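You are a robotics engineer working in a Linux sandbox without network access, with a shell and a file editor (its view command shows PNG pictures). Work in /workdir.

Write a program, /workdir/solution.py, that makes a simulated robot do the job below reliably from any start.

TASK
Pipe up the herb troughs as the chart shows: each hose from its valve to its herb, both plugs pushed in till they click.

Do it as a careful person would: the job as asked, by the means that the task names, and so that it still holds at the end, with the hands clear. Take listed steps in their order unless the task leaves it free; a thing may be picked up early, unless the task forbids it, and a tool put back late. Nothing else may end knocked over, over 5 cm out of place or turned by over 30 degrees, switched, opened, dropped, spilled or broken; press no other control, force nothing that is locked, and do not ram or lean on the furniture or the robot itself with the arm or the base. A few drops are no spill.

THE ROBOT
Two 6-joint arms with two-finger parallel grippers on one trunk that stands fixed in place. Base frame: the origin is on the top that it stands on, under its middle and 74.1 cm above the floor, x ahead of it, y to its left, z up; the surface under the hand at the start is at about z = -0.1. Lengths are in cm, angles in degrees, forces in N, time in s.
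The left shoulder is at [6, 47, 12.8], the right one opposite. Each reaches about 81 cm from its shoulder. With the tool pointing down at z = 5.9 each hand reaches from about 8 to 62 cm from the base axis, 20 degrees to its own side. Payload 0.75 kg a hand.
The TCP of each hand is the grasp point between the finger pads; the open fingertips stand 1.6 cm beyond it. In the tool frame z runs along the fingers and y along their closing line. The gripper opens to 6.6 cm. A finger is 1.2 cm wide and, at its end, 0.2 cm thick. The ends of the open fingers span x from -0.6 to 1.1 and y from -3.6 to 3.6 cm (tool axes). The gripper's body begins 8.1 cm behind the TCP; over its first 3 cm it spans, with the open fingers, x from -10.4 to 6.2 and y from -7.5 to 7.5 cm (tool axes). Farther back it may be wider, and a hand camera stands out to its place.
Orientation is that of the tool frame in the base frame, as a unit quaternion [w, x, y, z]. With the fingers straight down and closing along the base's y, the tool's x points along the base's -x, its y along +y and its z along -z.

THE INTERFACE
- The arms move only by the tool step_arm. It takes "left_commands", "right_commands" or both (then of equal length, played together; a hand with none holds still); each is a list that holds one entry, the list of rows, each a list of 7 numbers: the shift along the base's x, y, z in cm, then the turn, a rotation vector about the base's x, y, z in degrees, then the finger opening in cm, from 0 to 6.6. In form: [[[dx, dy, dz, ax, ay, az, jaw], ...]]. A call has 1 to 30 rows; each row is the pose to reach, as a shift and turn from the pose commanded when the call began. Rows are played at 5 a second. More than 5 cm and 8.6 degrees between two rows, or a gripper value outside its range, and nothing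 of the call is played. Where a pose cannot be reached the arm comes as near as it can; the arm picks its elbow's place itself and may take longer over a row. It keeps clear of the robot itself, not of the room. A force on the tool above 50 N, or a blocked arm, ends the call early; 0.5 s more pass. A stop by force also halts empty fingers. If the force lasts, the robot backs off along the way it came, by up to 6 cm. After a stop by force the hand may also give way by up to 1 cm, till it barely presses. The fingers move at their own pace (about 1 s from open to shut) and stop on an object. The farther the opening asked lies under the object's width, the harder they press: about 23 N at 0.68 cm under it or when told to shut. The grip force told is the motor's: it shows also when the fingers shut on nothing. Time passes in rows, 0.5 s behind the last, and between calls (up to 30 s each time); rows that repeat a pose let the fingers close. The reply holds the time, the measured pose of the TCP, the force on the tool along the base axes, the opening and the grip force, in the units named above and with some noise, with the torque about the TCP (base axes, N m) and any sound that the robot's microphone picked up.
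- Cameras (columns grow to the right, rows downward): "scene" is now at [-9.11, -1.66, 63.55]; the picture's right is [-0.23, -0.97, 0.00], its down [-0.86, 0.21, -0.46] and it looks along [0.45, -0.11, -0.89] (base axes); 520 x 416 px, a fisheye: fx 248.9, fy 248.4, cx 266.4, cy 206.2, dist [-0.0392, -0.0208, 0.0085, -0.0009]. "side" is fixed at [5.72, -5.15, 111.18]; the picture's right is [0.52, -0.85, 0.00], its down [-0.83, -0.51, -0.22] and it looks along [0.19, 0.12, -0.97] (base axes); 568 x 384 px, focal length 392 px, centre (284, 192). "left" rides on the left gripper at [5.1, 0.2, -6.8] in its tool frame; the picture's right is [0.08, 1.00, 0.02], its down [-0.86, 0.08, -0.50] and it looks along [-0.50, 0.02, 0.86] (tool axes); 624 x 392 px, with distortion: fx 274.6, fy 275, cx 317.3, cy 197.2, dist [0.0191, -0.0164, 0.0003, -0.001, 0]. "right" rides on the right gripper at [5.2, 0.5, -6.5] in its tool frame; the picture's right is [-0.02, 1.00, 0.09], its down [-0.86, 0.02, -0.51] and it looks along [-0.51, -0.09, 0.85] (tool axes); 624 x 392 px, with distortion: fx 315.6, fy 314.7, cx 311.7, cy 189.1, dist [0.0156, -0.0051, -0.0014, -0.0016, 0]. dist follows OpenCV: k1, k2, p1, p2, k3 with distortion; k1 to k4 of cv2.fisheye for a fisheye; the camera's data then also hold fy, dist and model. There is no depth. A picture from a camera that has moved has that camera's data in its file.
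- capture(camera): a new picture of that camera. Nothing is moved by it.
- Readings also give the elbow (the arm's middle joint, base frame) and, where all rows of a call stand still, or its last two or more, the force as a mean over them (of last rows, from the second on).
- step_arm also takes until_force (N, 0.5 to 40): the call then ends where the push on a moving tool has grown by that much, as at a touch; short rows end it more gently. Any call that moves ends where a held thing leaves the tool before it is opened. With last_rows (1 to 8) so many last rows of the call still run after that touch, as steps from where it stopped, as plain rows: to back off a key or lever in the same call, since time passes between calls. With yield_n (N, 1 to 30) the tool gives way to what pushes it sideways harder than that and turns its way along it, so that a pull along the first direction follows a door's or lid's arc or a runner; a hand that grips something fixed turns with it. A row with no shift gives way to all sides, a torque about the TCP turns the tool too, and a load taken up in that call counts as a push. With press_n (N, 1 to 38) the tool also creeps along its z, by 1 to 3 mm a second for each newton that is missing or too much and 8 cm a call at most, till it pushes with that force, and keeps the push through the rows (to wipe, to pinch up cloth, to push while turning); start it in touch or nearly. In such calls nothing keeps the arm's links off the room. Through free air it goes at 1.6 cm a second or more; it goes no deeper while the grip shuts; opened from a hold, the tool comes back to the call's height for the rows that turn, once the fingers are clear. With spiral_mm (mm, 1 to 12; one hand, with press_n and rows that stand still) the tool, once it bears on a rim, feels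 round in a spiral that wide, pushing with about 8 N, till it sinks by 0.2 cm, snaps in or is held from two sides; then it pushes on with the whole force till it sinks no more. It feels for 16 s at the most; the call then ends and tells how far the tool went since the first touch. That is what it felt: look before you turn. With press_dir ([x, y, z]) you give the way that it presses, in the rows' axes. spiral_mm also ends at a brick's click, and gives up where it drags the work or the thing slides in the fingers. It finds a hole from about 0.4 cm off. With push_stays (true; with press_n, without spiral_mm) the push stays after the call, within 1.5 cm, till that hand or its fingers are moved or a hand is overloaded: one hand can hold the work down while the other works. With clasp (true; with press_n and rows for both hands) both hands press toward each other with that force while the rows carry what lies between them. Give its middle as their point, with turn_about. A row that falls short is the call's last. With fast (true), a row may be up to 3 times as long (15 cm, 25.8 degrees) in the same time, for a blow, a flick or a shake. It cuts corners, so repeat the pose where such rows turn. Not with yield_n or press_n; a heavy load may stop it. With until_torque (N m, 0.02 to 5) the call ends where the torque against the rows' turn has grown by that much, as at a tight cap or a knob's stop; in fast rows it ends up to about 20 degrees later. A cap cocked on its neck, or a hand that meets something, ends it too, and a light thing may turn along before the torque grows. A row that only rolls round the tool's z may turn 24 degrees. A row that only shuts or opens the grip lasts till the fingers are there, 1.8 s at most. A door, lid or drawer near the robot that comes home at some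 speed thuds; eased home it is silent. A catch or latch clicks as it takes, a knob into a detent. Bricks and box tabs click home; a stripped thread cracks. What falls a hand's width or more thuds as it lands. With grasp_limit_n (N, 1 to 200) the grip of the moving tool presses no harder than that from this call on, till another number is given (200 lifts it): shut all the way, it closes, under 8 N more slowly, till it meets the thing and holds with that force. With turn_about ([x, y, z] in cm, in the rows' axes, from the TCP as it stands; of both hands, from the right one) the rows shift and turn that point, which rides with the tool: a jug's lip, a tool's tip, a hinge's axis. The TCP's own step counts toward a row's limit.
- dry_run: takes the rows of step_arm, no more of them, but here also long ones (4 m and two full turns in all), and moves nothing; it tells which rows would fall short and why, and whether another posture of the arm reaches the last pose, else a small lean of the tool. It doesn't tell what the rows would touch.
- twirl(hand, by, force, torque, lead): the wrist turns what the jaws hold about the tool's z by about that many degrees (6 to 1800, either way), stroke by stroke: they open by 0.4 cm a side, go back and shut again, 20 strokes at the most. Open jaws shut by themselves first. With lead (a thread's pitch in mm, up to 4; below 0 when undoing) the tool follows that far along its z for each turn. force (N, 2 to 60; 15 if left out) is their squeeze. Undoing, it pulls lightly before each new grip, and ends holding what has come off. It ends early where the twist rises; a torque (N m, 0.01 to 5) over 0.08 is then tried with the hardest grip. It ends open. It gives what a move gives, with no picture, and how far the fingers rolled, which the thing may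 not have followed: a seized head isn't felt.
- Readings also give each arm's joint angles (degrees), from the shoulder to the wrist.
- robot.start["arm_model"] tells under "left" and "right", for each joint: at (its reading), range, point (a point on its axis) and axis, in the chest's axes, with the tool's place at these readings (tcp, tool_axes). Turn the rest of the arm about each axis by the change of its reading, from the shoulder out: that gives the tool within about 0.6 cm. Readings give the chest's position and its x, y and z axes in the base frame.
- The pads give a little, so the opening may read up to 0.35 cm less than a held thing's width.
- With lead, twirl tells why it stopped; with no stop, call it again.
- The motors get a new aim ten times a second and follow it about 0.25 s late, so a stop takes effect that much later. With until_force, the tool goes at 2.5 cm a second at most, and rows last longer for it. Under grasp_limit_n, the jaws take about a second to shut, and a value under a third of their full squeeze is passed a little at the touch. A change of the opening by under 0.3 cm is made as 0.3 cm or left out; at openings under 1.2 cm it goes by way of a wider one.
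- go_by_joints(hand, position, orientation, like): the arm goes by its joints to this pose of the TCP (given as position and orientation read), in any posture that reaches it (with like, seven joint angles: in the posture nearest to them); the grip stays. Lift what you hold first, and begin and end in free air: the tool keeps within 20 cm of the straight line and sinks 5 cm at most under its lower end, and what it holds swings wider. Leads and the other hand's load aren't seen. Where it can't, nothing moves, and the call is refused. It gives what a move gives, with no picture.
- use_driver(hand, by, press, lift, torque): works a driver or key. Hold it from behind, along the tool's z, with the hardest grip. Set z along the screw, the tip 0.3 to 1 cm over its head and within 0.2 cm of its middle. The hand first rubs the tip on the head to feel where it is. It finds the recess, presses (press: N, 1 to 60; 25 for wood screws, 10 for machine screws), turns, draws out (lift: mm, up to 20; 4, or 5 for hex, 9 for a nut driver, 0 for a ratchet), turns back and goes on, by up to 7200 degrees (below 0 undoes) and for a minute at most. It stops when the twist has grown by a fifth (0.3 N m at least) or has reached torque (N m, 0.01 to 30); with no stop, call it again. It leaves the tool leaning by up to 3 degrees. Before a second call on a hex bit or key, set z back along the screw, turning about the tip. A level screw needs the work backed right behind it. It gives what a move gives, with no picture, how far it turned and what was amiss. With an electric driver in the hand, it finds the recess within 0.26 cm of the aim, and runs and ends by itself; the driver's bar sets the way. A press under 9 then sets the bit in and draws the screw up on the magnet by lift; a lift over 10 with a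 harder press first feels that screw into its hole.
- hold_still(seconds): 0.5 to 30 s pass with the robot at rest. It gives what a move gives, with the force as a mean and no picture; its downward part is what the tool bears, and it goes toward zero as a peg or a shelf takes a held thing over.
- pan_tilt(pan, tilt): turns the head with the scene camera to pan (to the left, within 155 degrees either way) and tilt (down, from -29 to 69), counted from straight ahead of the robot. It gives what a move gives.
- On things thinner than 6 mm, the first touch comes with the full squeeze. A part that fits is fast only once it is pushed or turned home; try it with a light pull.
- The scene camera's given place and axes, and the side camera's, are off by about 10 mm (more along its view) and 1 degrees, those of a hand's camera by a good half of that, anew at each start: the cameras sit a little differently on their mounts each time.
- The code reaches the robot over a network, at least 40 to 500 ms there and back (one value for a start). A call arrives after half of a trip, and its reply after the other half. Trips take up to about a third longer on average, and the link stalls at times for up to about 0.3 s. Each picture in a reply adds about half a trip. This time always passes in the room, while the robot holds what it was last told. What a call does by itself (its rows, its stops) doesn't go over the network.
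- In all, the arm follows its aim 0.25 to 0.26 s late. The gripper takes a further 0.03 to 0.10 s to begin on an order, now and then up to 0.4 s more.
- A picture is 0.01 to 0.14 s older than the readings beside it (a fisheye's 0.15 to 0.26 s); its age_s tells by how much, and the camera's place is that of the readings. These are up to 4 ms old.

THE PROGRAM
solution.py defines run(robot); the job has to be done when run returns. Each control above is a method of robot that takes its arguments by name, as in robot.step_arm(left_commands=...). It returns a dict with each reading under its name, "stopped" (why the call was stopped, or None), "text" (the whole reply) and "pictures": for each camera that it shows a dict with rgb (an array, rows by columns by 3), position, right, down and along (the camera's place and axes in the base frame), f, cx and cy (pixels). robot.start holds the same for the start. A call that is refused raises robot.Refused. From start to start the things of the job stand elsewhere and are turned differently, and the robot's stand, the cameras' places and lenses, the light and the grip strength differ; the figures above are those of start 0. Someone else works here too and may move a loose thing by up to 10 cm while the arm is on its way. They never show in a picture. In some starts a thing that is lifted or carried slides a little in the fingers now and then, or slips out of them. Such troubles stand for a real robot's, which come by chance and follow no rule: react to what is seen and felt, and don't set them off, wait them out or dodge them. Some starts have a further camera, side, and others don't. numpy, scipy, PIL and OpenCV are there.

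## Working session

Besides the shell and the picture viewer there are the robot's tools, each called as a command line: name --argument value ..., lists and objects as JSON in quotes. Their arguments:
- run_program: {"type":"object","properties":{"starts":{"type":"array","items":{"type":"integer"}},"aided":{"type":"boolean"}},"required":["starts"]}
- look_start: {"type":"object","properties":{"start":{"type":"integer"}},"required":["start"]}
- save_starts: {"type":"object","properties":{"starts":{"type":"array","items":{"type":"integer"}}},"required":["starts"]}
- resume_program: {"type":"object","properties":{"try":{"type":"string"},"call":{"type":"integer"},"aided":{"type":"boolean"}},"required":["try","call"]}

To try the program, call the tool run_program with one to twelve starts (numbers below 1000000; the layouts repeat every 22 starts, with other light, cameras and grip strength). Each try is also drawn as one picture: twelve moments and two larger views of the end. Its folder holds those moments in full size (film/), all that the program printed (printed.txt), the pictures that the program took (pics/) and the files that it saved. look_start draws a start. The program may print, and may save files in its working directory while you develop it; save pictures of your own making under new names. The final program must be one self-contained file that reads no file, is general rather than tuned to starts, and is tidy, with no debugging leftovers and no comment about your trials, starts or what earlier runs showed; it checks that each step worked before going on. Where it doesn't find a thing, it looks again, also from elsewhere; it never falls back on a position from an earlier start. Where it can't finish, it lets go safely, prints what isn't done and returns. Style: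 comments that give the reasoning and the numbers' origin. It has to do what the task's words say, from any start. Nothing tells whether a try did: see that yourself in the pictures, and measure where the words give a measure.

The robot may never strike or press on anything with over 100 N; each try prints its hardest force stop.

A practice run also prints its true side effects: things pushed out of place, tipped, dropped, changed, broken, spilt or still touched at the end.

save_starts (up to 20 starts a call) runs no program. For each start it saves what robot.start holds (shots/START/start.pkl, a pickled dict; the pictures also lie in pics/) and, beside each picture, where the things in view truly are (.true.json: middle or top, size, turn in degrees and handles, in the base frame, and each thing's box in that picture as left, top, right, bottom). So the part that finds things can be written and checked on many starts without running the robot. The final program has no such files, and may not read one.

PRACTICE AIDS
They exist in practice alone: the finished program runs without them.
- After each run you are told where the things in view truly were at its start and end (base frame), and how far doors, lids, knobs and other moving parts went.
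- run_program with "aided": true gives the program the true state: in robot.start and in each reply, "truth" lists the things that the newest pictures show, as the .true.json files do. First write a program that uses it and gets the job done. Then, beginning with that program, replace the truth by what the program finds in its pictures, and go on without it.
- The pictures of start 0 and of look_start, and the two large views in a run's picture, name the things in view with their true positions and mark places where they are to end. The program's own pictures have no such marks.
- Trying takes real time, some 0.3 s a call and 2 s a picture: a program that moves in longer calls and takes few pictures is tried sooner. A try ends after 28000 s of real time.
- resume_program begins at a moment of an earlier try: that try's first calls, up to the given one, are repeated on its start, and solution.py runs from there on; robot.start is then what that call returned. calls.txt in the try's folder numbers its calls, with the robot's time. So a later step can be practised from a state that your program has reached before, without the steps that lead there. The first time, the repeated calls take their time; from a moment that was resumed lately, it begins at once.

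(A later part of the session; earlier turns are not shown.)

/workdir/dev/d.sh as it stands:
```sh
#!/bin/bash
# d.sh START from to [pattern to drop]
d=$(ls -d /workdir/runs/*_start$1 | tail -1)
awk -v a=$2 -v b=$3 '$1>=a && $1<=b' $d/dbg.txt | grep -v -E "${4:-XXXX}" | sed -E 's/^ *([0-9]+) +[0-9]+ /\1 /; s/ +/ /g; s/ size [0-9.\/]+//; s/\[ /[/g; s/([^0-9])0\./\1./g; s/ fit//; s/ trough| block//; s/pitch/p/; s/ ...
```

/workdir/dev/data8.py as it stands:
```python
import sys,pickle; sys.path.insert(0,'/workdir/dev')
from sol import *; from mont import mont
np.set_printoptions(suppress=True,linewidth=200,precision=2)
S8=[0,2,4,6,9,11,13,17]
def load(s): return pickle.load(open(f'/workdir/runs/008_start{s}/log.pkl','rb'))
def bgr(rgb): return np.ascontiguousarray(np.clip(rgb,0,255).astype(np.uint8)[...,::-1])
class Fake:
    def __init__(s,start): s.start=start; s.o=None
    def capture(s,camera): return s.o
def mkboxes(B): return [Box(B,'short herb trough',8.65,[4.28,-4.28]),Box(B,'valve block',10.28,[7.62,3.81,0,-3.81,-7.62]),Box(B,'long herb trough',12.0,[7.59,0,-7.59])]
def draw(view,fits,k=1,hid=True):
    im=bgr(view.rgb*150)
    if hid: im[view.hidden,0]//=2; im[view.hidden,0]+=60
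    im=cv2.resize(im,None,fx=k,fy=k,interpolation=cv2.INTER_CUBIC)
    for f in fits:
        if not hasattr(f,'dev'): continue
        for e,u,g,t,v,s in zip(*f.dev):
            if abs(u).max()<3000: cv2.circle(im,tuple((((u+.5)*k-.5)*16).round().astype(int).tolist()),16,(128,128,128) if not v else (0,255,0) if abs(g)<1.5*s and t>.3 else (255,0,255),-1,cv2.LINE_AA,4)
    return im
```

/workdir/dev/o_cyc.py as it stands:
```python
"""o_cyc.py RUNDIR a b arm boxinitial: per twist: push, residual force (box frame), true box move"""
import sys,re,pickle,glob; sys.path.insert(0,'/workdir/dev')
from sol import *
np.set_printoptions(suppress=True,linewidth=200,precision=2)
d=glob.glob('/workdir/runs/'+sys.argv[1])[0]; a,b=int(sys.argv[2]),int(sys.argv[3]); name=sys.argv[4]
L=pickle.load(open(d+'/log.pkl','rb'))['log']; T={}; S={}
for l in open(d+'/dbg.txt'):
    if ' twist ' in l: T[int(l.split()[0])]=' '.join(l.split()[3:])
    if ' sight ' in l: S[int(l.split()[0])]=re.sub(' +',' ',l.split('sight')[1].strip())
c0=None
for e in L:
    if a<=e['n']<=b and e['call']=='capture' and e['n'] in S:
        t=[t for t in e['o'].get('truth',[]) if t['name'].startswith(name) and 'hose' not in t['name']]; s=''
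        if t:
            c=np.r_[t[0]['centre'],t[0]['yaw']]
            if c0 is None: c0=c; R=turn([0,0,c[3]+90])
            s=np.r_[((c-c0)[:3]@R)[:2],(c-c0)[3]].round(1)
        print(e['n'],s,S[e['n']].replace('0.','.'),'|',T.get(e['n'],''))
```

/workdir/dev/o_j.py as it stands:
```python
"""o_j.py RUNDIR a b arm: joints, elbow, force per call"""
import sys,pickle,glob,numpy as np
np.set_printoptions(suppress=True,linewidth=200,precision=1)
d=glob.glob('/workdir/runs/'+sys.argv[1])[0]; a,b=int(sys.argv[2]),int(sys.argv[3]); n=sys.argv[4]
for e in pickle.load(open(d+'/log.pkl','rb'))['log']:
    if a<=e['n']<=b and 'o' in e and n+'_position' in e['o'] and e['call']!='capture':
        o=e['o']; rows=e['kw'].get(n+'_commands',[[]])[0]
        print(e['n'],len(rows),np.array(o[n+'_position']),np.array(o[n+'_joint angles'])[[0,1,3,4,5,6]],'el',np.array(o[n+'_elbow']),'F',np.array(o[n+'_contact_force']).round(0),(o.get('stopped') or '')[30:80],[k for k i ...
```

```bash
cd /workdir; python3 dev/o_cyc.py 048_start71 410 512 v 2>&1 | cut -c1-170 | head -50;  python3 dev/o_j.py 048_start71 496 514 left 2>&1 | cut -c1-200; python3 dev/o_j.py 048_start71 1328 1356 left 2>&1 | cut -c1-200
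```

```text
418 [0. 0. 0.] [-4.29 .24 2.94] true [-4.32 .24 2.81] yaw 0 pitch 1 | 
420 [0. 0. 0.] [-3.58 .06 .06] true [-3.53 .07 .01] yaw 0 pitch 1 | 
422 [0. 0. 0.] [-2.32 -.04 -.07] true [-2.23 -.04 -.09] yaw 0 pitch 1 | 
424 [0. 0. 0.] [-1.43 .02 -.06] true [-1.33 -.02 -.09] yaw 0 pitch 1 | 
426 [0. 0. 0.] [-.58 .08 .03] true [-.51 .11 .01] yaw 0 pitch 1 | 
428 [0. 0. 0.] [-.17 .02 -.03] true [-.12 -.02 -.09] yaw 0 pitch 1 | 8 d0.0 2.00
431 [0. 0. 0.] [-.02 -.01 .02] true [ .05 -.04 -.01] yaw 0 pitch 8 | -8 d0.0 2.00
434 [0. 0. 0.] [ .07 -.01 -.03] true [ .07 .02 -.05] yaw -1 pitch 7 | 22 d0.0 2.00
437 [0. 0. 0.] [ .12 -.06 .03] true [ .07 -.04 -.01] yaw 0 pitch 3 | -22 d0.0 2.00
440 [0. 0. 0.] [ .19 -.05 -.02] true [ .17 -.05 -.11] yaw 0 pitch 3 | 22 d0.0 2.00
443 [0. 0. 0.] [ .21 -.05 .01] true [ .18 -.05 -.05] yaw 0 pitch 2 | -22 d0.0 2.50
446 [0. 0. 0.] [ .25 -.05 -.04] true [ .17 -.01 -.01] yaw 1 pitch 3 | 22 d0.0 2.50
449 [0. 0. 0.] [ .43 -.04 . ] true [ .37 -.07 -.01] yaw 0 pitch 3 | -22 d0.0 2.50
452 [0. 0. 0.] [ .48 -.05 -. ] true [ .47 -.04 .03] yaw 1 pitch 4 | 22 d0.0 2.50
455 [ 0.1 -0.   0. ] [ .5 -.05 .01] true [ .37 -.07 -.01] yaw 0 pitch 3 | -22 d0.0 3.00
458 [ 0.1 -0.   0. ] [ .53 -.04 . ] true [ .37 -.03 .03] yaw 1 pitch 4 | 22 d0.0 3.00
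461 [ 0.1 -0.   0. ] [ .56 -.05 -. ] true [ .47 -.04 -.01] yaw 1 pitch 3 | -22 d0.0 3.50
464 [ 0.1 -0.1  0. ] [ .58 -.04 . ] true [ .48 .06 -.07] yaw 1 pitch 4 | 22 d0.0 4.00
467 [ 0.1 -0.1  0. ] [ .59 -.05 .01] true [.48 .06 .03] yaw 1 pitch 4 | -22 d0.0 4.30
470 [ 0.1 -0.1  0. ] [ .62 -.04 .01] true [.58 .05 .03] yaw 1 pitch 4 | 22 d0.0 4.30
473 [ 0.1 -0.1  0. ] [ .63 -.05 .01] true [ .58 .05 -.01] yaw 1 pitch 3 | -22 d0.0 4.60
476 [ 0.1 -0.1  0. ] [ .63 -.04 .01] true [.58 .01 .03] yaw 0 pitch 4 | 22 d0.0 4.90
479 [ 0.2 -0.1  0. ] [ .63 -.05 .01] true [ .58 .05 -.01] yaw 1 pitch 3 | -22 d0.0 5.20
482 [ 0.2 -0.1  0. ] [ .64 -.05 .01] true [.58 .01 .03] yaw 0 pitch 4 | 22 d0.0 5.50
485 [ 0.3 -0.1 -1. ] [ .65 -.05 .02] true [ .54 -.06 .03] yaw 1 pitch 4 | -22 d1.5 5.50
488 [ 0.4 -0.1 -1. ] [ .66 -.05 . ] true [ .55 .04 -.07] yaw 1 pitch 4 | 22 d1.5 5.80
491 [ 0.6 -0.3 -2. ] [ .64 -.05 . ] true [ .42 .06 -.03] yaw 2 pitch 5 | -22 d3.0 5.80
494 [ 0.8 -0.3 -3. ] [ .6 -.03 .01] true [ .49 .04 -.03] yaw 2 pitch 5 | 22 d4.5 5.80
497 [ 0.8 -0.3 -3. ] [ .6 -.02 -.02] true [.49 .08 .01] yaw 3 pitch 6 | -22 d4.5 6.10
499 [ 0.9 -0.3 -3. ] [ .58 -.03 -.09] true [ .48 .04 -.05] yaw 2 pitch 7 | 22 d5.8 6.10
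501 [ 1.3 -0.5 -3. ] [-.09 .61 -.62] true [-.11 .82 -.43] yaw 4 pitch 26 | 
502 [ 1.3 -0.5 -3. ] [-.11 .61 -.59] true [-.11 .82 -.43] yaw 4 pitch 26 | 
505 [ 1.3 -0.5 -3. ] [-3.4 .11 .12] true [-3.5 .26 .17] yaw -1 pitch 5 | 
507 [ 1.3 -0.5 -3. ] [-2.41 -.1 .15] true [-2.5 .07 .23] yaw 0 pitch 4 | 
509 [ 1.3 -0.5 -3. ] [-1.71 -.08 .31] true [-1.8 .04 .39] yaw 0 pitch 3 | 
496 1 [45.8  9.3  5.2] [ 47.3  37.9  67.9 -11.7  66.6  58.8] el [21.7 30.  32.8] F [-16.  11.   3.]  []
498 25 [46.   9.2  4.9] [46.5 39.4 65.4 -9.2 68.9 56.7] el [22.3 29.9 32.2] F [  6. -16.   6.]  []
500 25 [46.1  9.7  3.6] [45.2 42.1 62.6 -6.7 72.  54.7] el [23.3 29.6 31.1] F [-19.  15.  -2.]  []
503 7 [43.1  9.7  3.1] [47.8 38.3 70.6 -7.5 68.8 57.7] el [21.6 29.7 32.6] F [ 13. -13.  -3.]  []
504 12 [42.8  9.1  5. ] [42.5 48.9 48.1  8.9 93.6 47.7] el [25.5 29.1 28.1] F [-16.  15.  -2.]  []
506 3 [43.8  9.   5.1] [41.5 52.9 40.6 10.1 98.1 47.7] el [26.6 28.8 26.2] F [-18.  16.  -2.]  []
508 3 [44.5  9.   5.3] [ 40.9  55.5  35.4  10.5 101.1  48. ] el [27.2 28.6 24.9] F [-28.  19.  -2.]  []
510 3 [44.2  8.5  5.3] [ 41.3  58.2  30.2  11.1 104.6  51.7] el [27.5 28.1 23.6] F [ 14. -15.   5.] the force on the tool passed its limit at 50 N (th []
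511 3 [41.9  8.1  6.5] [43.2 49.5 44.3 11.1 97.3 51.2] el [25.5 28.7 27.7] F [ 20. -17.   0.]  []
512 4 [38.7  7.3  6.5] [46.1 45.2 52.7 11.6 93.6 52.9] el [23.7 28.7 29.7] F [ 16. -15.  -0.]  []
513 3 [35.9  6.6  6.6] [48.8 41.8 58.6 12.  91.  54.6] el [22.1 28.6 31.2] F [ 14. -15.  -1.]  []
514 3 [33.   6.2  7.2] [51.5 37.4 65.3 12.3 87.7 56.5] el [20.3 29.  33. ] F [ 13. -14.  -0.]  []
1329 30 [48.4  7.6  5. ] [ 48.7  61.6  24.3 -17.2  98.5  52.8] el [25.3 25.  21.8] F [-5. -2. -2.]  []
1330 7 [48.4  7.7  4.9] [45.6 46.4 52.6 -8.6 74.7 54.9] el [24.1 28.5 29.2] F [  8. -17.   4.]  []
1332 29 [48.7  7.8  4.8] [44.4 49.4 46.6 -5.3 79.8 51.7] el [25.1 28.4 27.8] F [-20.  13.   5.]  []
1334 29 [48.9  7.7  4.7] [43.7 52.8 40.2 -3.5 84.9 49.4] el [25.9 28.  26.2] F [ 12. -18.   5.]  []
1336 25 [48.4  7.1  5.1] [44.1 55.7 33.8 -2.6 90.3 52.6] el [26.2 27.4 24.8] F [-5.  5. -2.] the force on the tool passed its limit at 50 N (th []
1337 6 [45.4  7.6  6.2] [44.9 45.7 50.7  0.2 82.8 50.2] el [24.2 28.9 29.5] F [ 17. -16.   1.]  []
1339 5 [46.5  7.8  5.4] [43.9 49.2 45.5  0.6 85.7 48.7] el [25.2 28.5 27.9] F [-15.  16.  -3.]  []
1341 4 [47.4  7.7  5.2] [43.3 51.8 41.   0.3 87.5 48.1] el [25.8 28.3 26.7] F [-18.  16.  -3.]  []
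1343 4 [47.8  7.6  5.3] [43.1 53.6 37.4  0.6 89.7 48.5] el [26.2 28.1 25.8] F [-26.  19.  -1.]  []
1345 4 [47.7  7.5  5.4] [43.3 54.8 35.   0.6 91.6 50.1] el [26.3 27.8 25.2] F [-38.  26.   1.]  []
1347 5 [47.3  7.8  4.5] [43.3 52.  41.9  0.5 86.9 46.8] el [25.9 28.3 26.6] F [ 19. -19.   0.]  []
1349 4 [47.6  7.7  4.9] [43.  53.3 38.8  1.  89.  47.7] el [26.2 28.2 26. ] F [-26.  21.  -2.]  []
1351 4 [47.5  7.5  5. ] [43.3 54.6 36.1  1.  91.  49.6] el [26.3 27.9 25.3] F [-39.  27.  -1.]  []
1353 3 [47.4  7.5  5. ] [43.3 54.8 35.8  1.  91.4 50. ] el [26.3 27.8 25.2] F [-8.  9. -3.] the force on the tool passed its limit at 50 N (th []
1354 3 [45.3  8.2  5.3] [44.5 47.3 49.4  0.4 85.1 49.9] el [24.6 28.7 28.8] F [ 17. -16.  -0.]  []
1355 4 [42.1  8.5  6.4] [46.7 39.3 62.   0.6 79.4 51.8] el [22.2 29.8 32.3] F [ 14. -15.   0.]  []
1356 4 [39.1  9.1  6.9] [48.6 33.8 70.7  0.7 76.4 54. ] el [20.3 30.8 34.4] F [ 10. -11.  -1.]  []
```

```bash
cd /workdir; python3 dev/ins2.py 037 040 043 | cut -c1-220; cat dev/o_gap.py; head -30 dev/tracks.py
```

```text
037 112 L2 l: o5/2 w9/3 y5/2 | s: b4/2 r5/2 | v: o4/2 b8/3 w6/2 y6/2 r7/2
037 23 L1 l: y6/2 o5/2 w5/2 | s: r6/2 b7/2 | v: o6/2 w10/2 b10/2 r9/2 y11/2
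037 36 L14 l: y10/2 w8/2 o6/2 | s: b6/2 r8/2 | v: b8/2 r7/2 y9/2 w11/2 o15/4
037 37 L15 l: o6/2 w6/2 y8/2 | s: b9/2 r11/3 | v: b11/2[0.3] o4/2 w4/2 y5/2 r11/2
037 38 L16 l: o4/2 w6/2 y8/2 | s: b12/2 r7/2 | v: o9/2 y9/2 w9/2 b11/2 r9/2
037 39 L17 l: o14/4 w14/5 y9/4 | s: b7/2[0.5] | v: o11/4[0.5]! o2/2[0.3]! o7/2[0.7]! o6/2[0.7]! o5/2[0.7]! o9/2[1.3]! w6/2[0.7]! w4/2[0.7]! w5/2[0.8]! b6/2[0.9]! b7/2[0.9]! b3/2[0.9]! y5/2[1.0]! y11/2[0.2]
037 42 L20 l: y11/2 o7/2 w9/2 | s: b6/2 r5/2 | v: y10/2 b6/2 o8/2 r9/2 w7/2
037 44 L0 l: w5/2 y10/2 o6/2 | s: b6/2 r4/2 | v: b6/2 w13/3 o10/2 r3/2! r2/2! r1/2! r1/2! r2/2! r6/2 y8/2
037 48 L4 l: o8/2 y8/2 w6/2 | s: b10/2 r7/2 | v: o6/2 y8/2 w7/2 b8/2 r7/2
037 50 L6 l: y21/3[2.2]! y18/2[2.0]! y18/2[1.7] w16/2[0.7] o11/2[0.3] | s: r7/2 b6/2 | v: y10/2 w8/2 r7/2 b8/2 o6/2
037 55 L11 l: y6/2 w6/2 o6/2 | s: b6/2 r3/2[0.9]! r1/2[0.5]! r11/2[2.2]! r5/2[1.3]! r12/2[1.8]! r12/2[0.5] | v: w6/2 b4/2 o10/2 y5/2
037 62 L18 l: y7/2 o8/2 w6/2 | s: r7/2 b5/2 | v: r8/2 y10/2 o9/2 w10/2 b1/2! b11/6! b10/2
040 39 L17 l: o14/4 y15/5 w12/4 | s: b5/2 r6/2 | v: o5/2 r1/2[2.5]! r1/2! r1/2!
040 47 L3 l: o8/2 w8/2 y6/2 | s: r7/2 b5/2 | v: o4/2 w5/2 y6/2 b5/2 r9/2[0.3]
040 49 L5 l: o17/4[0.3] w9/3 y11/4[0.8]! y2/2[0.5]! | s:  | v: o5/2 w5/2
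040 50 L6 l: y13/3 w12/2 o9/2 | s: r6/2 b6/2 | v: y10/2 w10/2 r7/2 b8/2 o10/2
040 51 L7 l: y6/2 w4/2 o6/2 | s: b4/2 r5/2 | v: y6/2 b4/2 r7/2 w5/2 o3/2
040 52 L8 l: w7/2 o7/2 y10/2 | s: b9/2 r8/2 | v: w9/2 o5/2 y8/2 b7/2 r10/2
040 53 L9 l: y8/2 o6/2 w7/2! w4/2 | s: r6/2 b9/3 | v: y8/2 r8/2[0.3] o6/2 w6/2 b5/2
040 55 L11 l: y9/2 w5/2 o8/2 | s: b4/2 r5/2 | v: w6/2 o9/2 b5/2 r4/2 y6/2
040 57 L13 l: y13/4 o21/4[0.6] w7/2 | s: r10/3[0.5] b8/2[0.7] | v: r7/2 y11/2 b11/4 o16/4[0.4] w12/3[0.2]
040 61 L17 l: o9/2 w9/2 y11/4 | s: b7/2 r8/2 | v: o6/2 r7/2 y8/2 b8/2 w6/2
040 63 L19 l:  | s: b11/2 r33/7[2.8]! | v: b6/2
040 66 L0 l: w7/2 y9/2 o7/2 | s: b10/2 r6/2 | v: b7/2 w11/2 o10/2 r10/2 y9/2
043 45 L1 l: y6/2 w6/2 o8/2 | s: b8/2 r4/2 | v: w6/2 o6/2 b4/2 r7/2 y7/2
043 54 L10 l: y7/2 o8/2 w12/3 | s: b8/2 r5/2 | v: b6/2 y8/2 o7/2 r7/2 w8/2
043 56 L12 l: o13/4 w3/2 y15/3 | s: b14/3 r9/2 | v: o6/2 w8/2 y6/2 b12/2 r13/3
043 58 L14 l: y8/2 w6/2 o11/3d2 | s: b8/2 r6/2[0.2] | v: b10/2 r7/2 y10/3 w7/2 o8/2
043 59 L15 l: y7/2 o5/2 w10/4 | s: b12/3 | v: b12/5 y12/5 r9/2 o7/2 w3/2
043 60 L16 l: o5/2 y6/2 w6/2 | s: b6/2 r11/3 | v: o8/2d2 y10/3 b9/2 r12/3 w8/2
043 64 L20 l: y9/2 o12/2 w12/2d2 | s: b9/2 r8/2 | v: y14/3 b6/2 o13/3 w10/2 r13/4
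043 65 L21 l: y9/2 w4/2 o11/2 | s: r4/2 b9/2 | v: y15/3 o5/2 w4/2 r9/2 b4/2
043 71 L5 l: o16/4d4[0.6] w22/6d5[2.8]! w3/2[1.4]! w1/2[0.4]! w24/6d6[2.8]! w2/2[0.6]! w1/2! y20/6d6[1.3]! y1/2[0.4]! y1/2[0.4]! y11/4[2.7] w24/6d6[2.6]! w1/2! w1/2! | s: b9/3 r16/5 | v: o16/5 w13/5[0.2] y11/4 b19/7[0.2]
043 83 L17 l: o6/2 y8/2 w7/2 | s: b7/2 r7/2 | v: o10/2 r8/2 y5/2 b6/2
043 84 L18 l: y7/2 o9/2 w7/2 | s: r10/2 b6/2 | v: r6/2 y4/2 o10/2 b8/2 w10/2
043 85 L19 l: o7/2 y9/2 w10/2 | s: b14/3 r14/2d3[0.6] | v: b5/2 y7/2 r6/2
"""o_gap.py NAME..: closest believed approach of fingers (wedge) / hand (balls) to each box"""
import sys,pickle; sys.path.insert(0,'/workdir/dev')
from sol import *
from data8 import Fake
def wedge(jaw):
    end=np.array([[-0.4,0,0],[0.6,0,0],[0.6,0.15,0],[-0.4,0.15,0]])+[0,jaw/2,FINGER_END]
    g=np.array([[-0.295,0.075,-1],[0.21,0.075,-1],[0.21,0.434,-1],[-0.295,0.434,-1]])
    return np.vstack([(end+l*g)*[1,s,1] for l in np.arange(0,9,.4) for s in SIGNS])
B=Belief(); boxes=[Box(B,"long trough",11.79,(7.59,0.0,-7.59)),Box(B,"short trough",8.51,(4.28,-4.28)),Box(B,"valve block",9.59,(7.62,3.81,0.0,-3.81,-7.62))]
lim=float(__import__('os').environ.get('LIM',.45))
for name in sys.argv[1:]:
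    ev=[]
    for r in pickle.load(open(f'/workdir/dump2/tr_{name}.pkl','rb')):
        W=wedge(r['jaw']); P=np.array([p+np.vstack([W,HAND[:,:3]])@R.T for p,R in r['poses']]); rad=np.r_[0*W[:,0],HAND[:,3]]
        for b,(x,y,yaw) in zip(boxes,r['boxes']):
            L=(P-[x,y,r['room'][0]])@turn([0,0,yaw])
            for k,part in enumerate(b.bulk):
                part=part*r['room'][1]; lo,hi=part.min(0),part.max(0); g=(norm(L-np.clip(L,lo,hi))+np.minimum(np.maximum(lo-L,L-hi).max(-1),0)-rad).min(0)
                for tag,gg in (('f',g[:len(W)]),('h',g[len(W):])):
                    if gg.min()<lim+(0 if {'press_home','line_up','leave','work_in'}&set(r['who']) else .6):
                        i=gg.argmin(); key=(b.name[0]+str(k),f'f{W[i,2]:.0f}' if tag=='f' else f'h{i}')
                        old=[e for e in ev if e[0][0]==key[0] and e[0][1][0]==tag and r['n']-e[2]<12]
                        if old:
                            old[-1][2]=r['n']
                            if gg.min()<old[-1][3]: old[-1][0]=key; old[-1][3:]=[gg.min(),r['who'][0],r['n']]
                        else: ev.append([key,r['n'],r['n'],gg.min(),r['who'][0],r['n']])
    print(name,'; '.join(f'{a}-{b} {k[0]} {k[1]} {g:.2f} {w}@{n}' for k,a,b,g,w,n in ev))
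"""tracks.py RUNDIR...: dumps believed tracks of all moves, with box poses -> dump2/tr_*.pkl"""
import sys,inspect; sys.path.insert(0,'/workdir/dev')
from replay import *
for name in sys.argv[1:]:
    name,*last=name.split(':'); d=rundir(name); m=module(d+'/solution.py'); J=[]; T=[]; init=m.Job.__init__
    def i2(s,r,init=init): J.append(s); init(s,r)
    m.Job.__init__=i2; mv=m.Arm.move; R=Replay(d,int(last[0]) if last else 1e9)
    def move(a,p,rot,via=(),pace=1.0,push=None,mv=mv):
        j=J[0]; tr=a.chain.follow(a.q,m.between([a.pose(),*via,(p,rot)],1.5,4)); f=sys._getframe(1); who=[]
        while f and len(who)<3:
            if f.f_code.co_name not in('g','<genexpr>','go','attempt'): who.append(f.f_code.co_name)
            f=f.f_back
        rec=dict(n=R.k+1,arm=a.name,who=who,track=tr,jaw=a.opening,boxes=np.array([j.belief.x[b.pose] for b in j.boxes]),room=j.belief.x[j.belief.room].copy()); T.append(rec)
        try: return mv(a,p,rot,via,pace,push)
        finally: rec['end']=a.q.copy()
    m.Arm.move=move
    try: m.run(R)
    except (Done,RuntimeError): pass
    out=[]
    for r in T:
        a=J[0].arms[r['arm']=='right']
        if r['track'] is not None: r['poses']=[a.chain.pose(q) for q in [*r['track'],r['end']]]; out.append(r)
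    pickle.dump(out,open(f'/workdir/dump2/tr_{name}.pkl','wb')); print(name,len(out))
```

```bash
cd /workdir; python3 dev/ev.py 105 470 1450 | cut -c1-230; (python3 dev/tracks.py 048_start105:260 > /tmp/t1.txt 2>&1 & python3 dev/tracks.py 048_start71:170 > /tmp/t2.txt 2>&1; wait); cd dev; python3 o_gap.py 048_start105 048_start71
```

```text
105: 511False 541False 565False 565!plug does not go in 565LAY
608 ov [22 -20 0] Wp172 [0 0 0 0] PICK r[22 -20 1 -8 0] 0 42 624CON 674True
680 ol [27 -21 0] Wp197 [0 0 0 0] PICK r[27 -21 1 -88 -1] 0 28 697CON 734True
740 bv [44 14 0] Wp217 [0 0 0 0] PICK l[44 13 1 18 0] 0 42 757CON 795True
801 bs [43 25 0] Wp239 [.01 2.50 4.50 0] PICK l[42 25 1 52 1] 2 48 821CON 826!left arm fell short of a pose 826LAY
839 bs [39 29 1] Wp247 [0 0 0 0] PICK l[39 28 1 33 -6] 0 28 854CON 973False 988False 1012False 1012!plug does not go in 1012LAY
1025 bs [42 28 1] Wp317 [0 0 0 0] PICK l[42 28 1 26 -7] 0 35 1040CON 1120False STOPPED stopped in row 5 (left hand): the force on the tool  1139!left arm stopped in row 5 (left hand): f 1139LAY STOPPED stopped in row 3 (left hand)
1145 rv [45 0 1] Wp361 [.51 0 3.25 1] 1151PULL p362 left,[40,3 ,1],[35,5 ,1] 1151!left arm finds no free way
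1154 rv [45 0 1] Wp364 [.51 2.50 5.50 1] 1160PULL p365 left,[40,3,1],[35,5,1] 1160!left arm finds no free way
1163 yl [40 -4 1] Wp367 [.09 2 4.50 0] PICK r[40 -4 1 22 -0] 2 48 1182!another hose has got between fingers 1182LAY
1189 yl [36 -5 1] Wp375 [.05 1 3.25 0] PICK r[36 -5 1 19 1] 1 35 1208!another hose has got between fingers 1208LAY
1215 yl [34 -7 1] Wp383 [.43 .50 3.75 1] 1221PULL p384 right,[30,-8,1],[24,-8,1]
1238 yl [30 -10 1] Wp386 [0 0 2.50 0] PICK r[30 -10 1 -16 2] 0 35 1253CON 1306True
1312 rs [46 21 1] Wp412 [0 0 0 1] 1318PULL p413 left,[36,15,1],[32,9,1]
1336 bs [46 20 1] Wp415 [1.16 .50 3.75 1] 1342PULL p416 left,[38,15,1],[36,7,1]
1359 rs [45 12 1] Wp418 [.78 2.50 5.50 0] PICK l[45 12 1 14 -0] 2 35 1379CON 1445True
048_start105 59-64 v0 f2 -1.80 let_go@62; 61-61 l1 h3 0.94 shift@61; 61-64 v2 f-1 -0.93 let_go@62; 431-439 v0 f2 -0.23 draw_box@435; 479-481 s2 h0 0.13 line_up@479; 490-512 s0 h3 -0.58 draw_out@511; 498-505 v0 f2 0.21 twist@500; 511-511 s0 f-4 -0.21 draw_out@511; 511-512 s2 h0 -0.82 draw_out@511; 527-535 v0 f2 -0.21 twist@527; 539-541 s0 h3 -0.50 draw_out@541; 541-541 s0 f-4 0.40 draw_out@541; 541-541 s2 h0 -0.03 draw_out@541; 559-559 v0 f2 0.31 twist@559; 565-566 s0 f-4 0.00 draw_out@565; 565-567 s2 h0 0.19 tow@566; 590-595 v0 f2 -1.38 shift@592; 592-592 l1 h3 -0.70 shift@592; 592-595 v2 f-0 -0.33 shift@592; 650-673 l0 h1 0.03 twist@656; 729-735 l0 f2 0.28 let_go@735; 816-816 s0 h1 0.92 grip@816
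048_start71 96-99 l0 f2 0.39 let_go@99; 235-260 l0 h1 0.01 twist@258; 260-262 v0 f2 0.38 let_go@262; 459-492 s0 f-5 0.17 twist@492; 492-495 s0 h0 0.22 twist@492; 492-495 s2 f-7 0.18 twist@495; 492-510 v0 f-4 -0.15 line_up@510; 495-511 s2 h0 -0.78 twist@500; 500-510 v2 f-5 -0.45 line_up@510
```

```bash
cd /workdir; python3 dev/o_j.py 048_start105 1116 1152 left 2>&1 | cut -c1-170; python3 dev/o_cyc.py 048_start105 470 566 v | cut -c1-150; grep -h "CONNECT the red" runs/048_start105/dbg.txt; dev/d.sh 105 821 827 fit
```

```text
1117 30 [55.2 30.3  4.5] [ 13.2  37.5  70.3  15.1  72.1 -30.7] el [28.4 41.7 33. ] F [19. -3. -1.]  []
1118 2 [55.2 30.3  4.5] [ 13.3  37.5  70.4  15.   72.1 -30.7] el [28.4 41.7 33. ] F [19. -5. -1.]  []
1120 7 [53.1 32.5  4.5] [ 11.1  32.6  79.2  15.7  69.  -34. ] el [26.8 42.9 34.9] F [17. -4. -2.]  []
1121 10 [52.9 32.6  5.4] [ 14.4  40.   63.9   6.6  87.8 -30.6] el [29.1 41.1 32. ] F [-18.   4.  -3.]  []
1123 4 [53.9 31.7  5.2] [ 15.   43.5  57.7   6.6  90.9 -30. ] el [30.1 40.5 30.5] F [-19.   6.  -2.]  []
1125 3 [54.7 31.8  5.3] [ 15.1  46.2  52.6   5.8  94.  -28.9] el [30.9 40.3 29.3] F [-25.  12.  -2.]  []
1127 4 [55.3 31.5  5.3] [ 15.5  49.   47.5   5.   97.2 -27.3] el [31.6 39.9 28. ] F [-24.  13.  -1.]  []
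1129 4 [55.6 31.3  5.3] [ 15.6  50.5  44.6   4.9  98.9 -27.5] el [31.9 39.7 27.3] F [-25.  16.   0.]  []
1131 5 [55.1 31.9  5.1] [ 15.4  48.4  49.    4.3  96.4 -28.5] el [31.4 40.  28.3] F [25.  1. -3.]  []
1133 5 [55.6 32.2  5.2] [ 15.3  50.8  44.2   3.6 100.  -30.7] el [32.1 39.9 27.1] F [-20.  17.  -2.]  []
1135 5 [55.8 32.   5.2] [ 15.4  51.5  43.    3.7 100.4 -30.3] el [32.2 39.8 26.8] F [-20.  20.  -3.]  []
1137 4 [55.9 31.8  5.3] [ 15.5  52.8  40.4   3.6 102.1 -30.4] el [32.5 39.6 26.2] F [-20.  23.  -4.]  []
1139 5 [55.6 31.8  5.1] [ 15.7  50.3  45.3   3.5  98.6 -28.2] el [31.9 39.7 27.4] F [-3.  1. -2.] the force on the tool passed its limit at 50 N (th []
1140 4 [54.3 31.2  5.6] [ 16.5  47.4  49.9   4.   97.3 -20.7] el [31.  39.6 28.7] F [-21.   7.  -3.] the force on the tool passed its limit at 50 N (th []
1141 3 [54.3 31.2  5.8] [ 16.6  47.4  49.6   4.   97.8 -20.2] el [31.  39.6 28.7] F [ -9.  16. -12.]  []
1142 4 [54.4 31.2  5.8] [ 16.6  47.4  49.7   4.   97.5 -20.2] el [31.  39.6 28.7] F [19.  9. -6.]  []
1143 13 [31.2 37.  28.8] [ 23.9 -21.4 100.6  -3.   92.   20.3] el [ 1.1 49.2 42.9] F [ 8. -3.  5.]  []
1144 0 [30.8 37.  28.1] [ 23.9 -21.6 102.   -2.6  92.   21. ] el [ 1.  49.2 42.9] F [ 8. -4.  6.]  []
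1146 16 [37.4  2.  11.6] [ 61.3  35.3  61.2 -17.8  76.6  65.8] el [16.6 27.5 33.9] F [-8. 18. -4.]  []
1148 5 [32.2  3.8 18.3] [62.  28.6 58.  -8.  90.7 65.2] el [15.2 29.7 36.3] F [ 0.  2. -7.]  []
1149 4 [32.1  3.8 18.6] [62.  28.6 57.4 -7.8 91.3 65.2] el [15.2 29.7 36.3] F [-3.  4. -7.]  []
1151 4 [32.1  3.8 18.6] [62.  28.5 57.5 -7.8 91.3 65.2] el [15.2 29.7 36.3] F [ 4. -3. -3.]  []
1152 15 [31.5 38.4 27.8] [ 20.6 -21.  102.   -2.6  91.9  23.7] el [ 1.2 48.8 42.9] F [ 8. -4.  5.]  []
478 [0. 0. 0.] [-2.08 -.59 1.99] true [-2.21 -.5 2.06] yaw 0 pitch 2 | 
480 [0. 0. 0.] [-1.86 -.07 -.13] true [-1.91 -.09 -.08] yaw 0 pitch 1 | 
482 [0. 0. 0.] [-1.32 .04 -.06] true [-1.33 .16 -.08] yaw 0 pitch 1 | 
484 [0. 0. 0.] [-.66 .04 -.04] true [-.69 .06 .02] yaw 0 pitch 1 | 
486 [0. 0. 0.] [-.03 .03 -.03] true [-.05 .1 .02] yaw 0 pitch 1 | 8 d0.0 2.00
489 [0. 0. 0.] [ .44 -.13 .29] true [ .3 .01 -.02] yaw 0 pitch 0 | -22 d0.4 2.00
491 [0. 0. 0.] [ .69 -.13 .27] true [ .29 -.03 -.02] yaw -1 pitch 0 | 22 d0.6 2.00
493 [0. 0. 0.] [.72 .02 .26] true [ .37 .04 -.02] yaw -1 pitch 0 | -22 d0.4 2.50
495 [0. 0. 0.] [ .89 -.01 .27] true [ .44 -.04 -.02] yaw -1 pitch 0 | 22 d0.6 2.50
497 [0. 0. 0.] [.96 .02 .29] true [ .58 -.05 .04] yaw -1 pitch -1 | -22 d0.8 2.50
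499 [0. 0. 0.] [1.13 .06 .29] true [ .58 -.05 . ] yaw -1 pitch -2 | 22 d1.1 2.50
501 [0. 0. 0.] [1.23 .11 .3 ] unseen true [ .79 .01 -.02] yaw -1 pitch 0 | 
502 [0. 0. 0.] [1.09 .05 .24] true [ .79 .01 -.02] yaw -1 pitch 0 | 22 d0.0 -2.50
504 [0. 0. 0.] [1.04 .17 .26] true [ .44 -.04 -.02] yaw -1 pitch 0 | 22 d0.0 -2.50
506 [0. 0. 0.] [.71 .19 .27] true [.23 . .02] yaw -2 pitch 1 | 22 d0.0 -2.50
508 [0. 0. 0.] [.36 .31 .18] true [-.06 .02 -.12] yaw -2 pitch 0 | 22 d0.0 -2.50
510 [0. 0. 0.] [-.93 .32 -.46] true [-.53 .4 -.66] yaw -2 pitch -1 | 
513 [0. 0. 0.] [-2.21 -.15 .25] true [-1.47 .13 .02] yaw -1 pitch 1 | 
515 [0. 0. 0.] [-1.35 .04 .13] true [-.61 .19 -.12] yaw -2 pitch 0 | 
517 [0. 0. 0.] [-.94 .06 .27] true [-.12 .2 -.12] yaw -3 pitch 0 | 
519 [0.1 0.1 0. ] [-.27 -.08 .28] true [.42 .06 .09] yaw -2 pitch 8 | 8 d0.0 2.00
522 [ 0.3 -0.  -1. ] [.13 .06 .27] unseen true [.46 .09 .06] yaw -2 pitch 2 | -22 d0.0 2.00
525 [ 0.4  0.1 -1. ] [1.58 .15 .54] true [ .73 -.06 -.02] yaw -2 pitch 0 | 
526 [ 0.3 -0.  -1. ] [ 1.56 -.1 .53] true [ .81 .01 -.02] yaw -2 pitch 0 | 22 d0.0 -2.50
528 [ 0.2  0.1 -1. ] [ 1.5 -.17 .45] true [ .73 -.06 -.02] yaw -2 pitch 0 | 22 d0.0 -2.50
530 [ 0.2  0.1 -1. ] [ 1.28 -.19 .49] true [ .59 -.06 .02] yaw -2 pitch 1 | 22 d0.0 -2.50
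532 [0.1 0.1 0. ] [ 1.36 -.38 .5 ] true [ .65 -.06 -.06] yaw -3 pitch -1 | 22 d0.0 -2.50
534 [0.1 0.1 0. ] [ 1.06 -.37 .49] unseen true [ .36 -.08 .02] yaw -4 pitch 1 | 22 d0.0 -2.50
536 [0.1 0.1 0. ] [ .75 -.01 .43] true [ .09 .08 -.08] yaw -4 pitch 1 | 22 d0.0 -2.50
538 [0.1 0.1 0. ] [ .1 .41 -.07] true [-.25 .45 -.52] yaw -4 pitch 0 | 22 d0.0 -2.50
540 [0.1 0.1 0. ] [-.23 .73 -.77] unseen true [-.58 .78 -1.16] yaw -5 pitch -1 | 
543 [0.1 0.1 0. ] [-1.97 .19 -.54] true [-2.03 .16 -.48] yaw -1 pitch 1 | 
545 [0.1 0.1 0. ] [-1.28 .02 -.24] true [-1.33 -.02 -.18] yaw -1 pitch 1 | 
547 [0.1 0.1 0. ] [-.78 -. -.3 ] true [-.83 .07 -.28] yaw 0 pitch 1 | 
549 [0.1 0.1 0. ] [-.43 .01 -.15] true [-.49 -.02 -.08] yaw 0 pitch 1 | 
551 [0.1 0.1 0. ] [-.04 -.04 -.21] true [-.06 -.08 -.18] yaw -1 pitch 1 | 8 d0.0 2.00
554 [0.2 0.1 0. ] [ .27 -.03 -.06] true [ .16 .16 -.04] yaw 0 pitch 2 | -22 d0.0 2.00
557 [0.1 0.1 0. ] [1.12 .02 .73] true [ .49 -.15 -.05] yaw -2 pitch -6 | 
558 [0.1 0.1 0. ] [1.08 .06 .67] true [ .49 -.15 -.05] yaw -2 pitch -6 | 22 d0.0 -2.50
560 [0.  0.1 0. ] [.87 .02 .67] true [ .28 -.17 -.03] yaw -1 pitch -3 | 22 d0.0 -2.50
562 [0.  0.1 0. ] [.31 .18 .2 ] unseen true [-.28 -.04 -.47] yaw -2 pitch -4 | 22 d0.0 -2.50
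564 [0.  0.1 0. ] [-.53 .43 -.71] unseen true [-1.05 .17 -1.35] yaw -3 pitch -6 | 
 464   816  CONNECT the red plug at the valve block 7.62 [ 6.55 30.   -2.3   2.  ]
1379  2690  CONNECT the red plug at the short trough -4.28 [  0.16 -10.    -4.     3.  ]
821 CONNECT the blue plug at the short 4.28 [1.52 -30. -4. 3. ]
826 PRINT the blue plug at the short: the left arm fell short of a pose
826 LAY DOWN
```

```bash
cd /workdir; dev/d.sh 105 484 503 "twist" ; time python3 dev/replay.py 105 124 125 126 127 129 131 2>&1 | tail -2
```

```text
484 p125 Plug ok .80/60 z.1 held [.23 .01 1.14 -.32 -27.04] err [.58 -.22 .06] y -1 p -0/1
484 p125 valve ok 1.00/16 z.4 err [.03 -.61 -.22 -1.24]
484 sight [-.66 .04 -.04] true [-.69 .06 .02] y 0 p 1
485 work_in roll 30
486 p126 Plug ok .79/61 z.1 held [.24 .01 1.13 -.31 -26.86] err [.55 -.26 .04] y -1 p -0/1
486 p126 valve ok .88/8 z.3 err [.03 -.6 -.22 -1.24]
486 sight [-.03 .03 -.03] true [-.05 .1 .02] y 0 p 1
489 p127 Plug ok .79/61 z.5 held [.23 .01 1.12 -.01 -28.06] err [.49 -.25 .09] y -1 p -1/0
489 p127 valve ok .86/7 z2.1 err [.03 -.49 -.21 -1.23]
489 sight [.44 -.13 .29] true [.3 .01 -.02] y 0 p 0
491 p128 Plug ok .85/61 z.2 held [.23 .01 1.12 .07 -28.52] err [.66 -.14 .35] y -0 p -1/0
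491 p128 valve ok 1.00/10 z.8 err [-.11 -.39 -.21 -1.27]
491 sight [.69 -.13 .27] true [.29 -.03 -.02] y -1 p 0
493 p129 Plug ok .84/61 z.2 held [.24 .01 1.12 .2 -28.13] err [.65 -.14 .34] y -1 p -0/0
493 p129 valve ok .92/12 z.6 err [-.15 -.45 -.21 -1.14]
493 sight [.72 .02 .26] true [.37 .04 -.02] y -1 p 0
495 p130 Plug ok .84/61 z.2 held [.23 .01 1.12 -.02 -28.49] err [.66 -.12 .28] y -0 p -1/0
495 p130 valve ok .69/16 z.6 err [-.15 -.43 -.21 -.83]
495 sight [.89 -.01 .27] true [.44 -.04 -.02] y -1 p 0
497 p131 Plug ok .79/61 z.3 held [.24 .02 1.11 .17 -28.95] err [.62 -.12 .27] y 0 p -1/-1
497 p131 valve ok .60/15 z.3 err [-.13 -.44 -.21 -.72]
497 sight [.96 .02 .29] true [.58 -.05 .04] y -1 p -1
499 p132 Plug ok .84/61 z.3 held [.24 .02 1.1 .14 -29.71] err [.74 -.15 .3 ] y 1 p -2/-2
499 p132 valve ok .85/13 z.4 err [-.17 -.47 -.21 -.5 ]
499 sight [1.13 .06 .29] true [.58 -.05 . ] y -1 p -2
501 p133 Plug ok .82/61 z.3 held [.26 .02 1.09 .11 -29.14] err [.64 -.09 .34] y -0 p -0/0
501 p133 valve NO .53/15 z.6 err [-.17 -.47 -.21 -.5 ]
501 sight [1.23 .11 .3 ] unseen true [.79 .01 -.02] y -1 p 0
502 p134 Plug ok .82/61 z.1 held [.26 .02 1.09 .18 -29.18] err [.63 -.09 .34] y -0 p -0/0
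502 p134 valve ok .79/14 z.8 err [-.09 -.49 -.21 -.79]
502 sight [1.09 .05 .24] true [.79 .01 -.02] y -1 p 0
real	1m51.255s
user	1m54.266s
sys	0m1.689s
```

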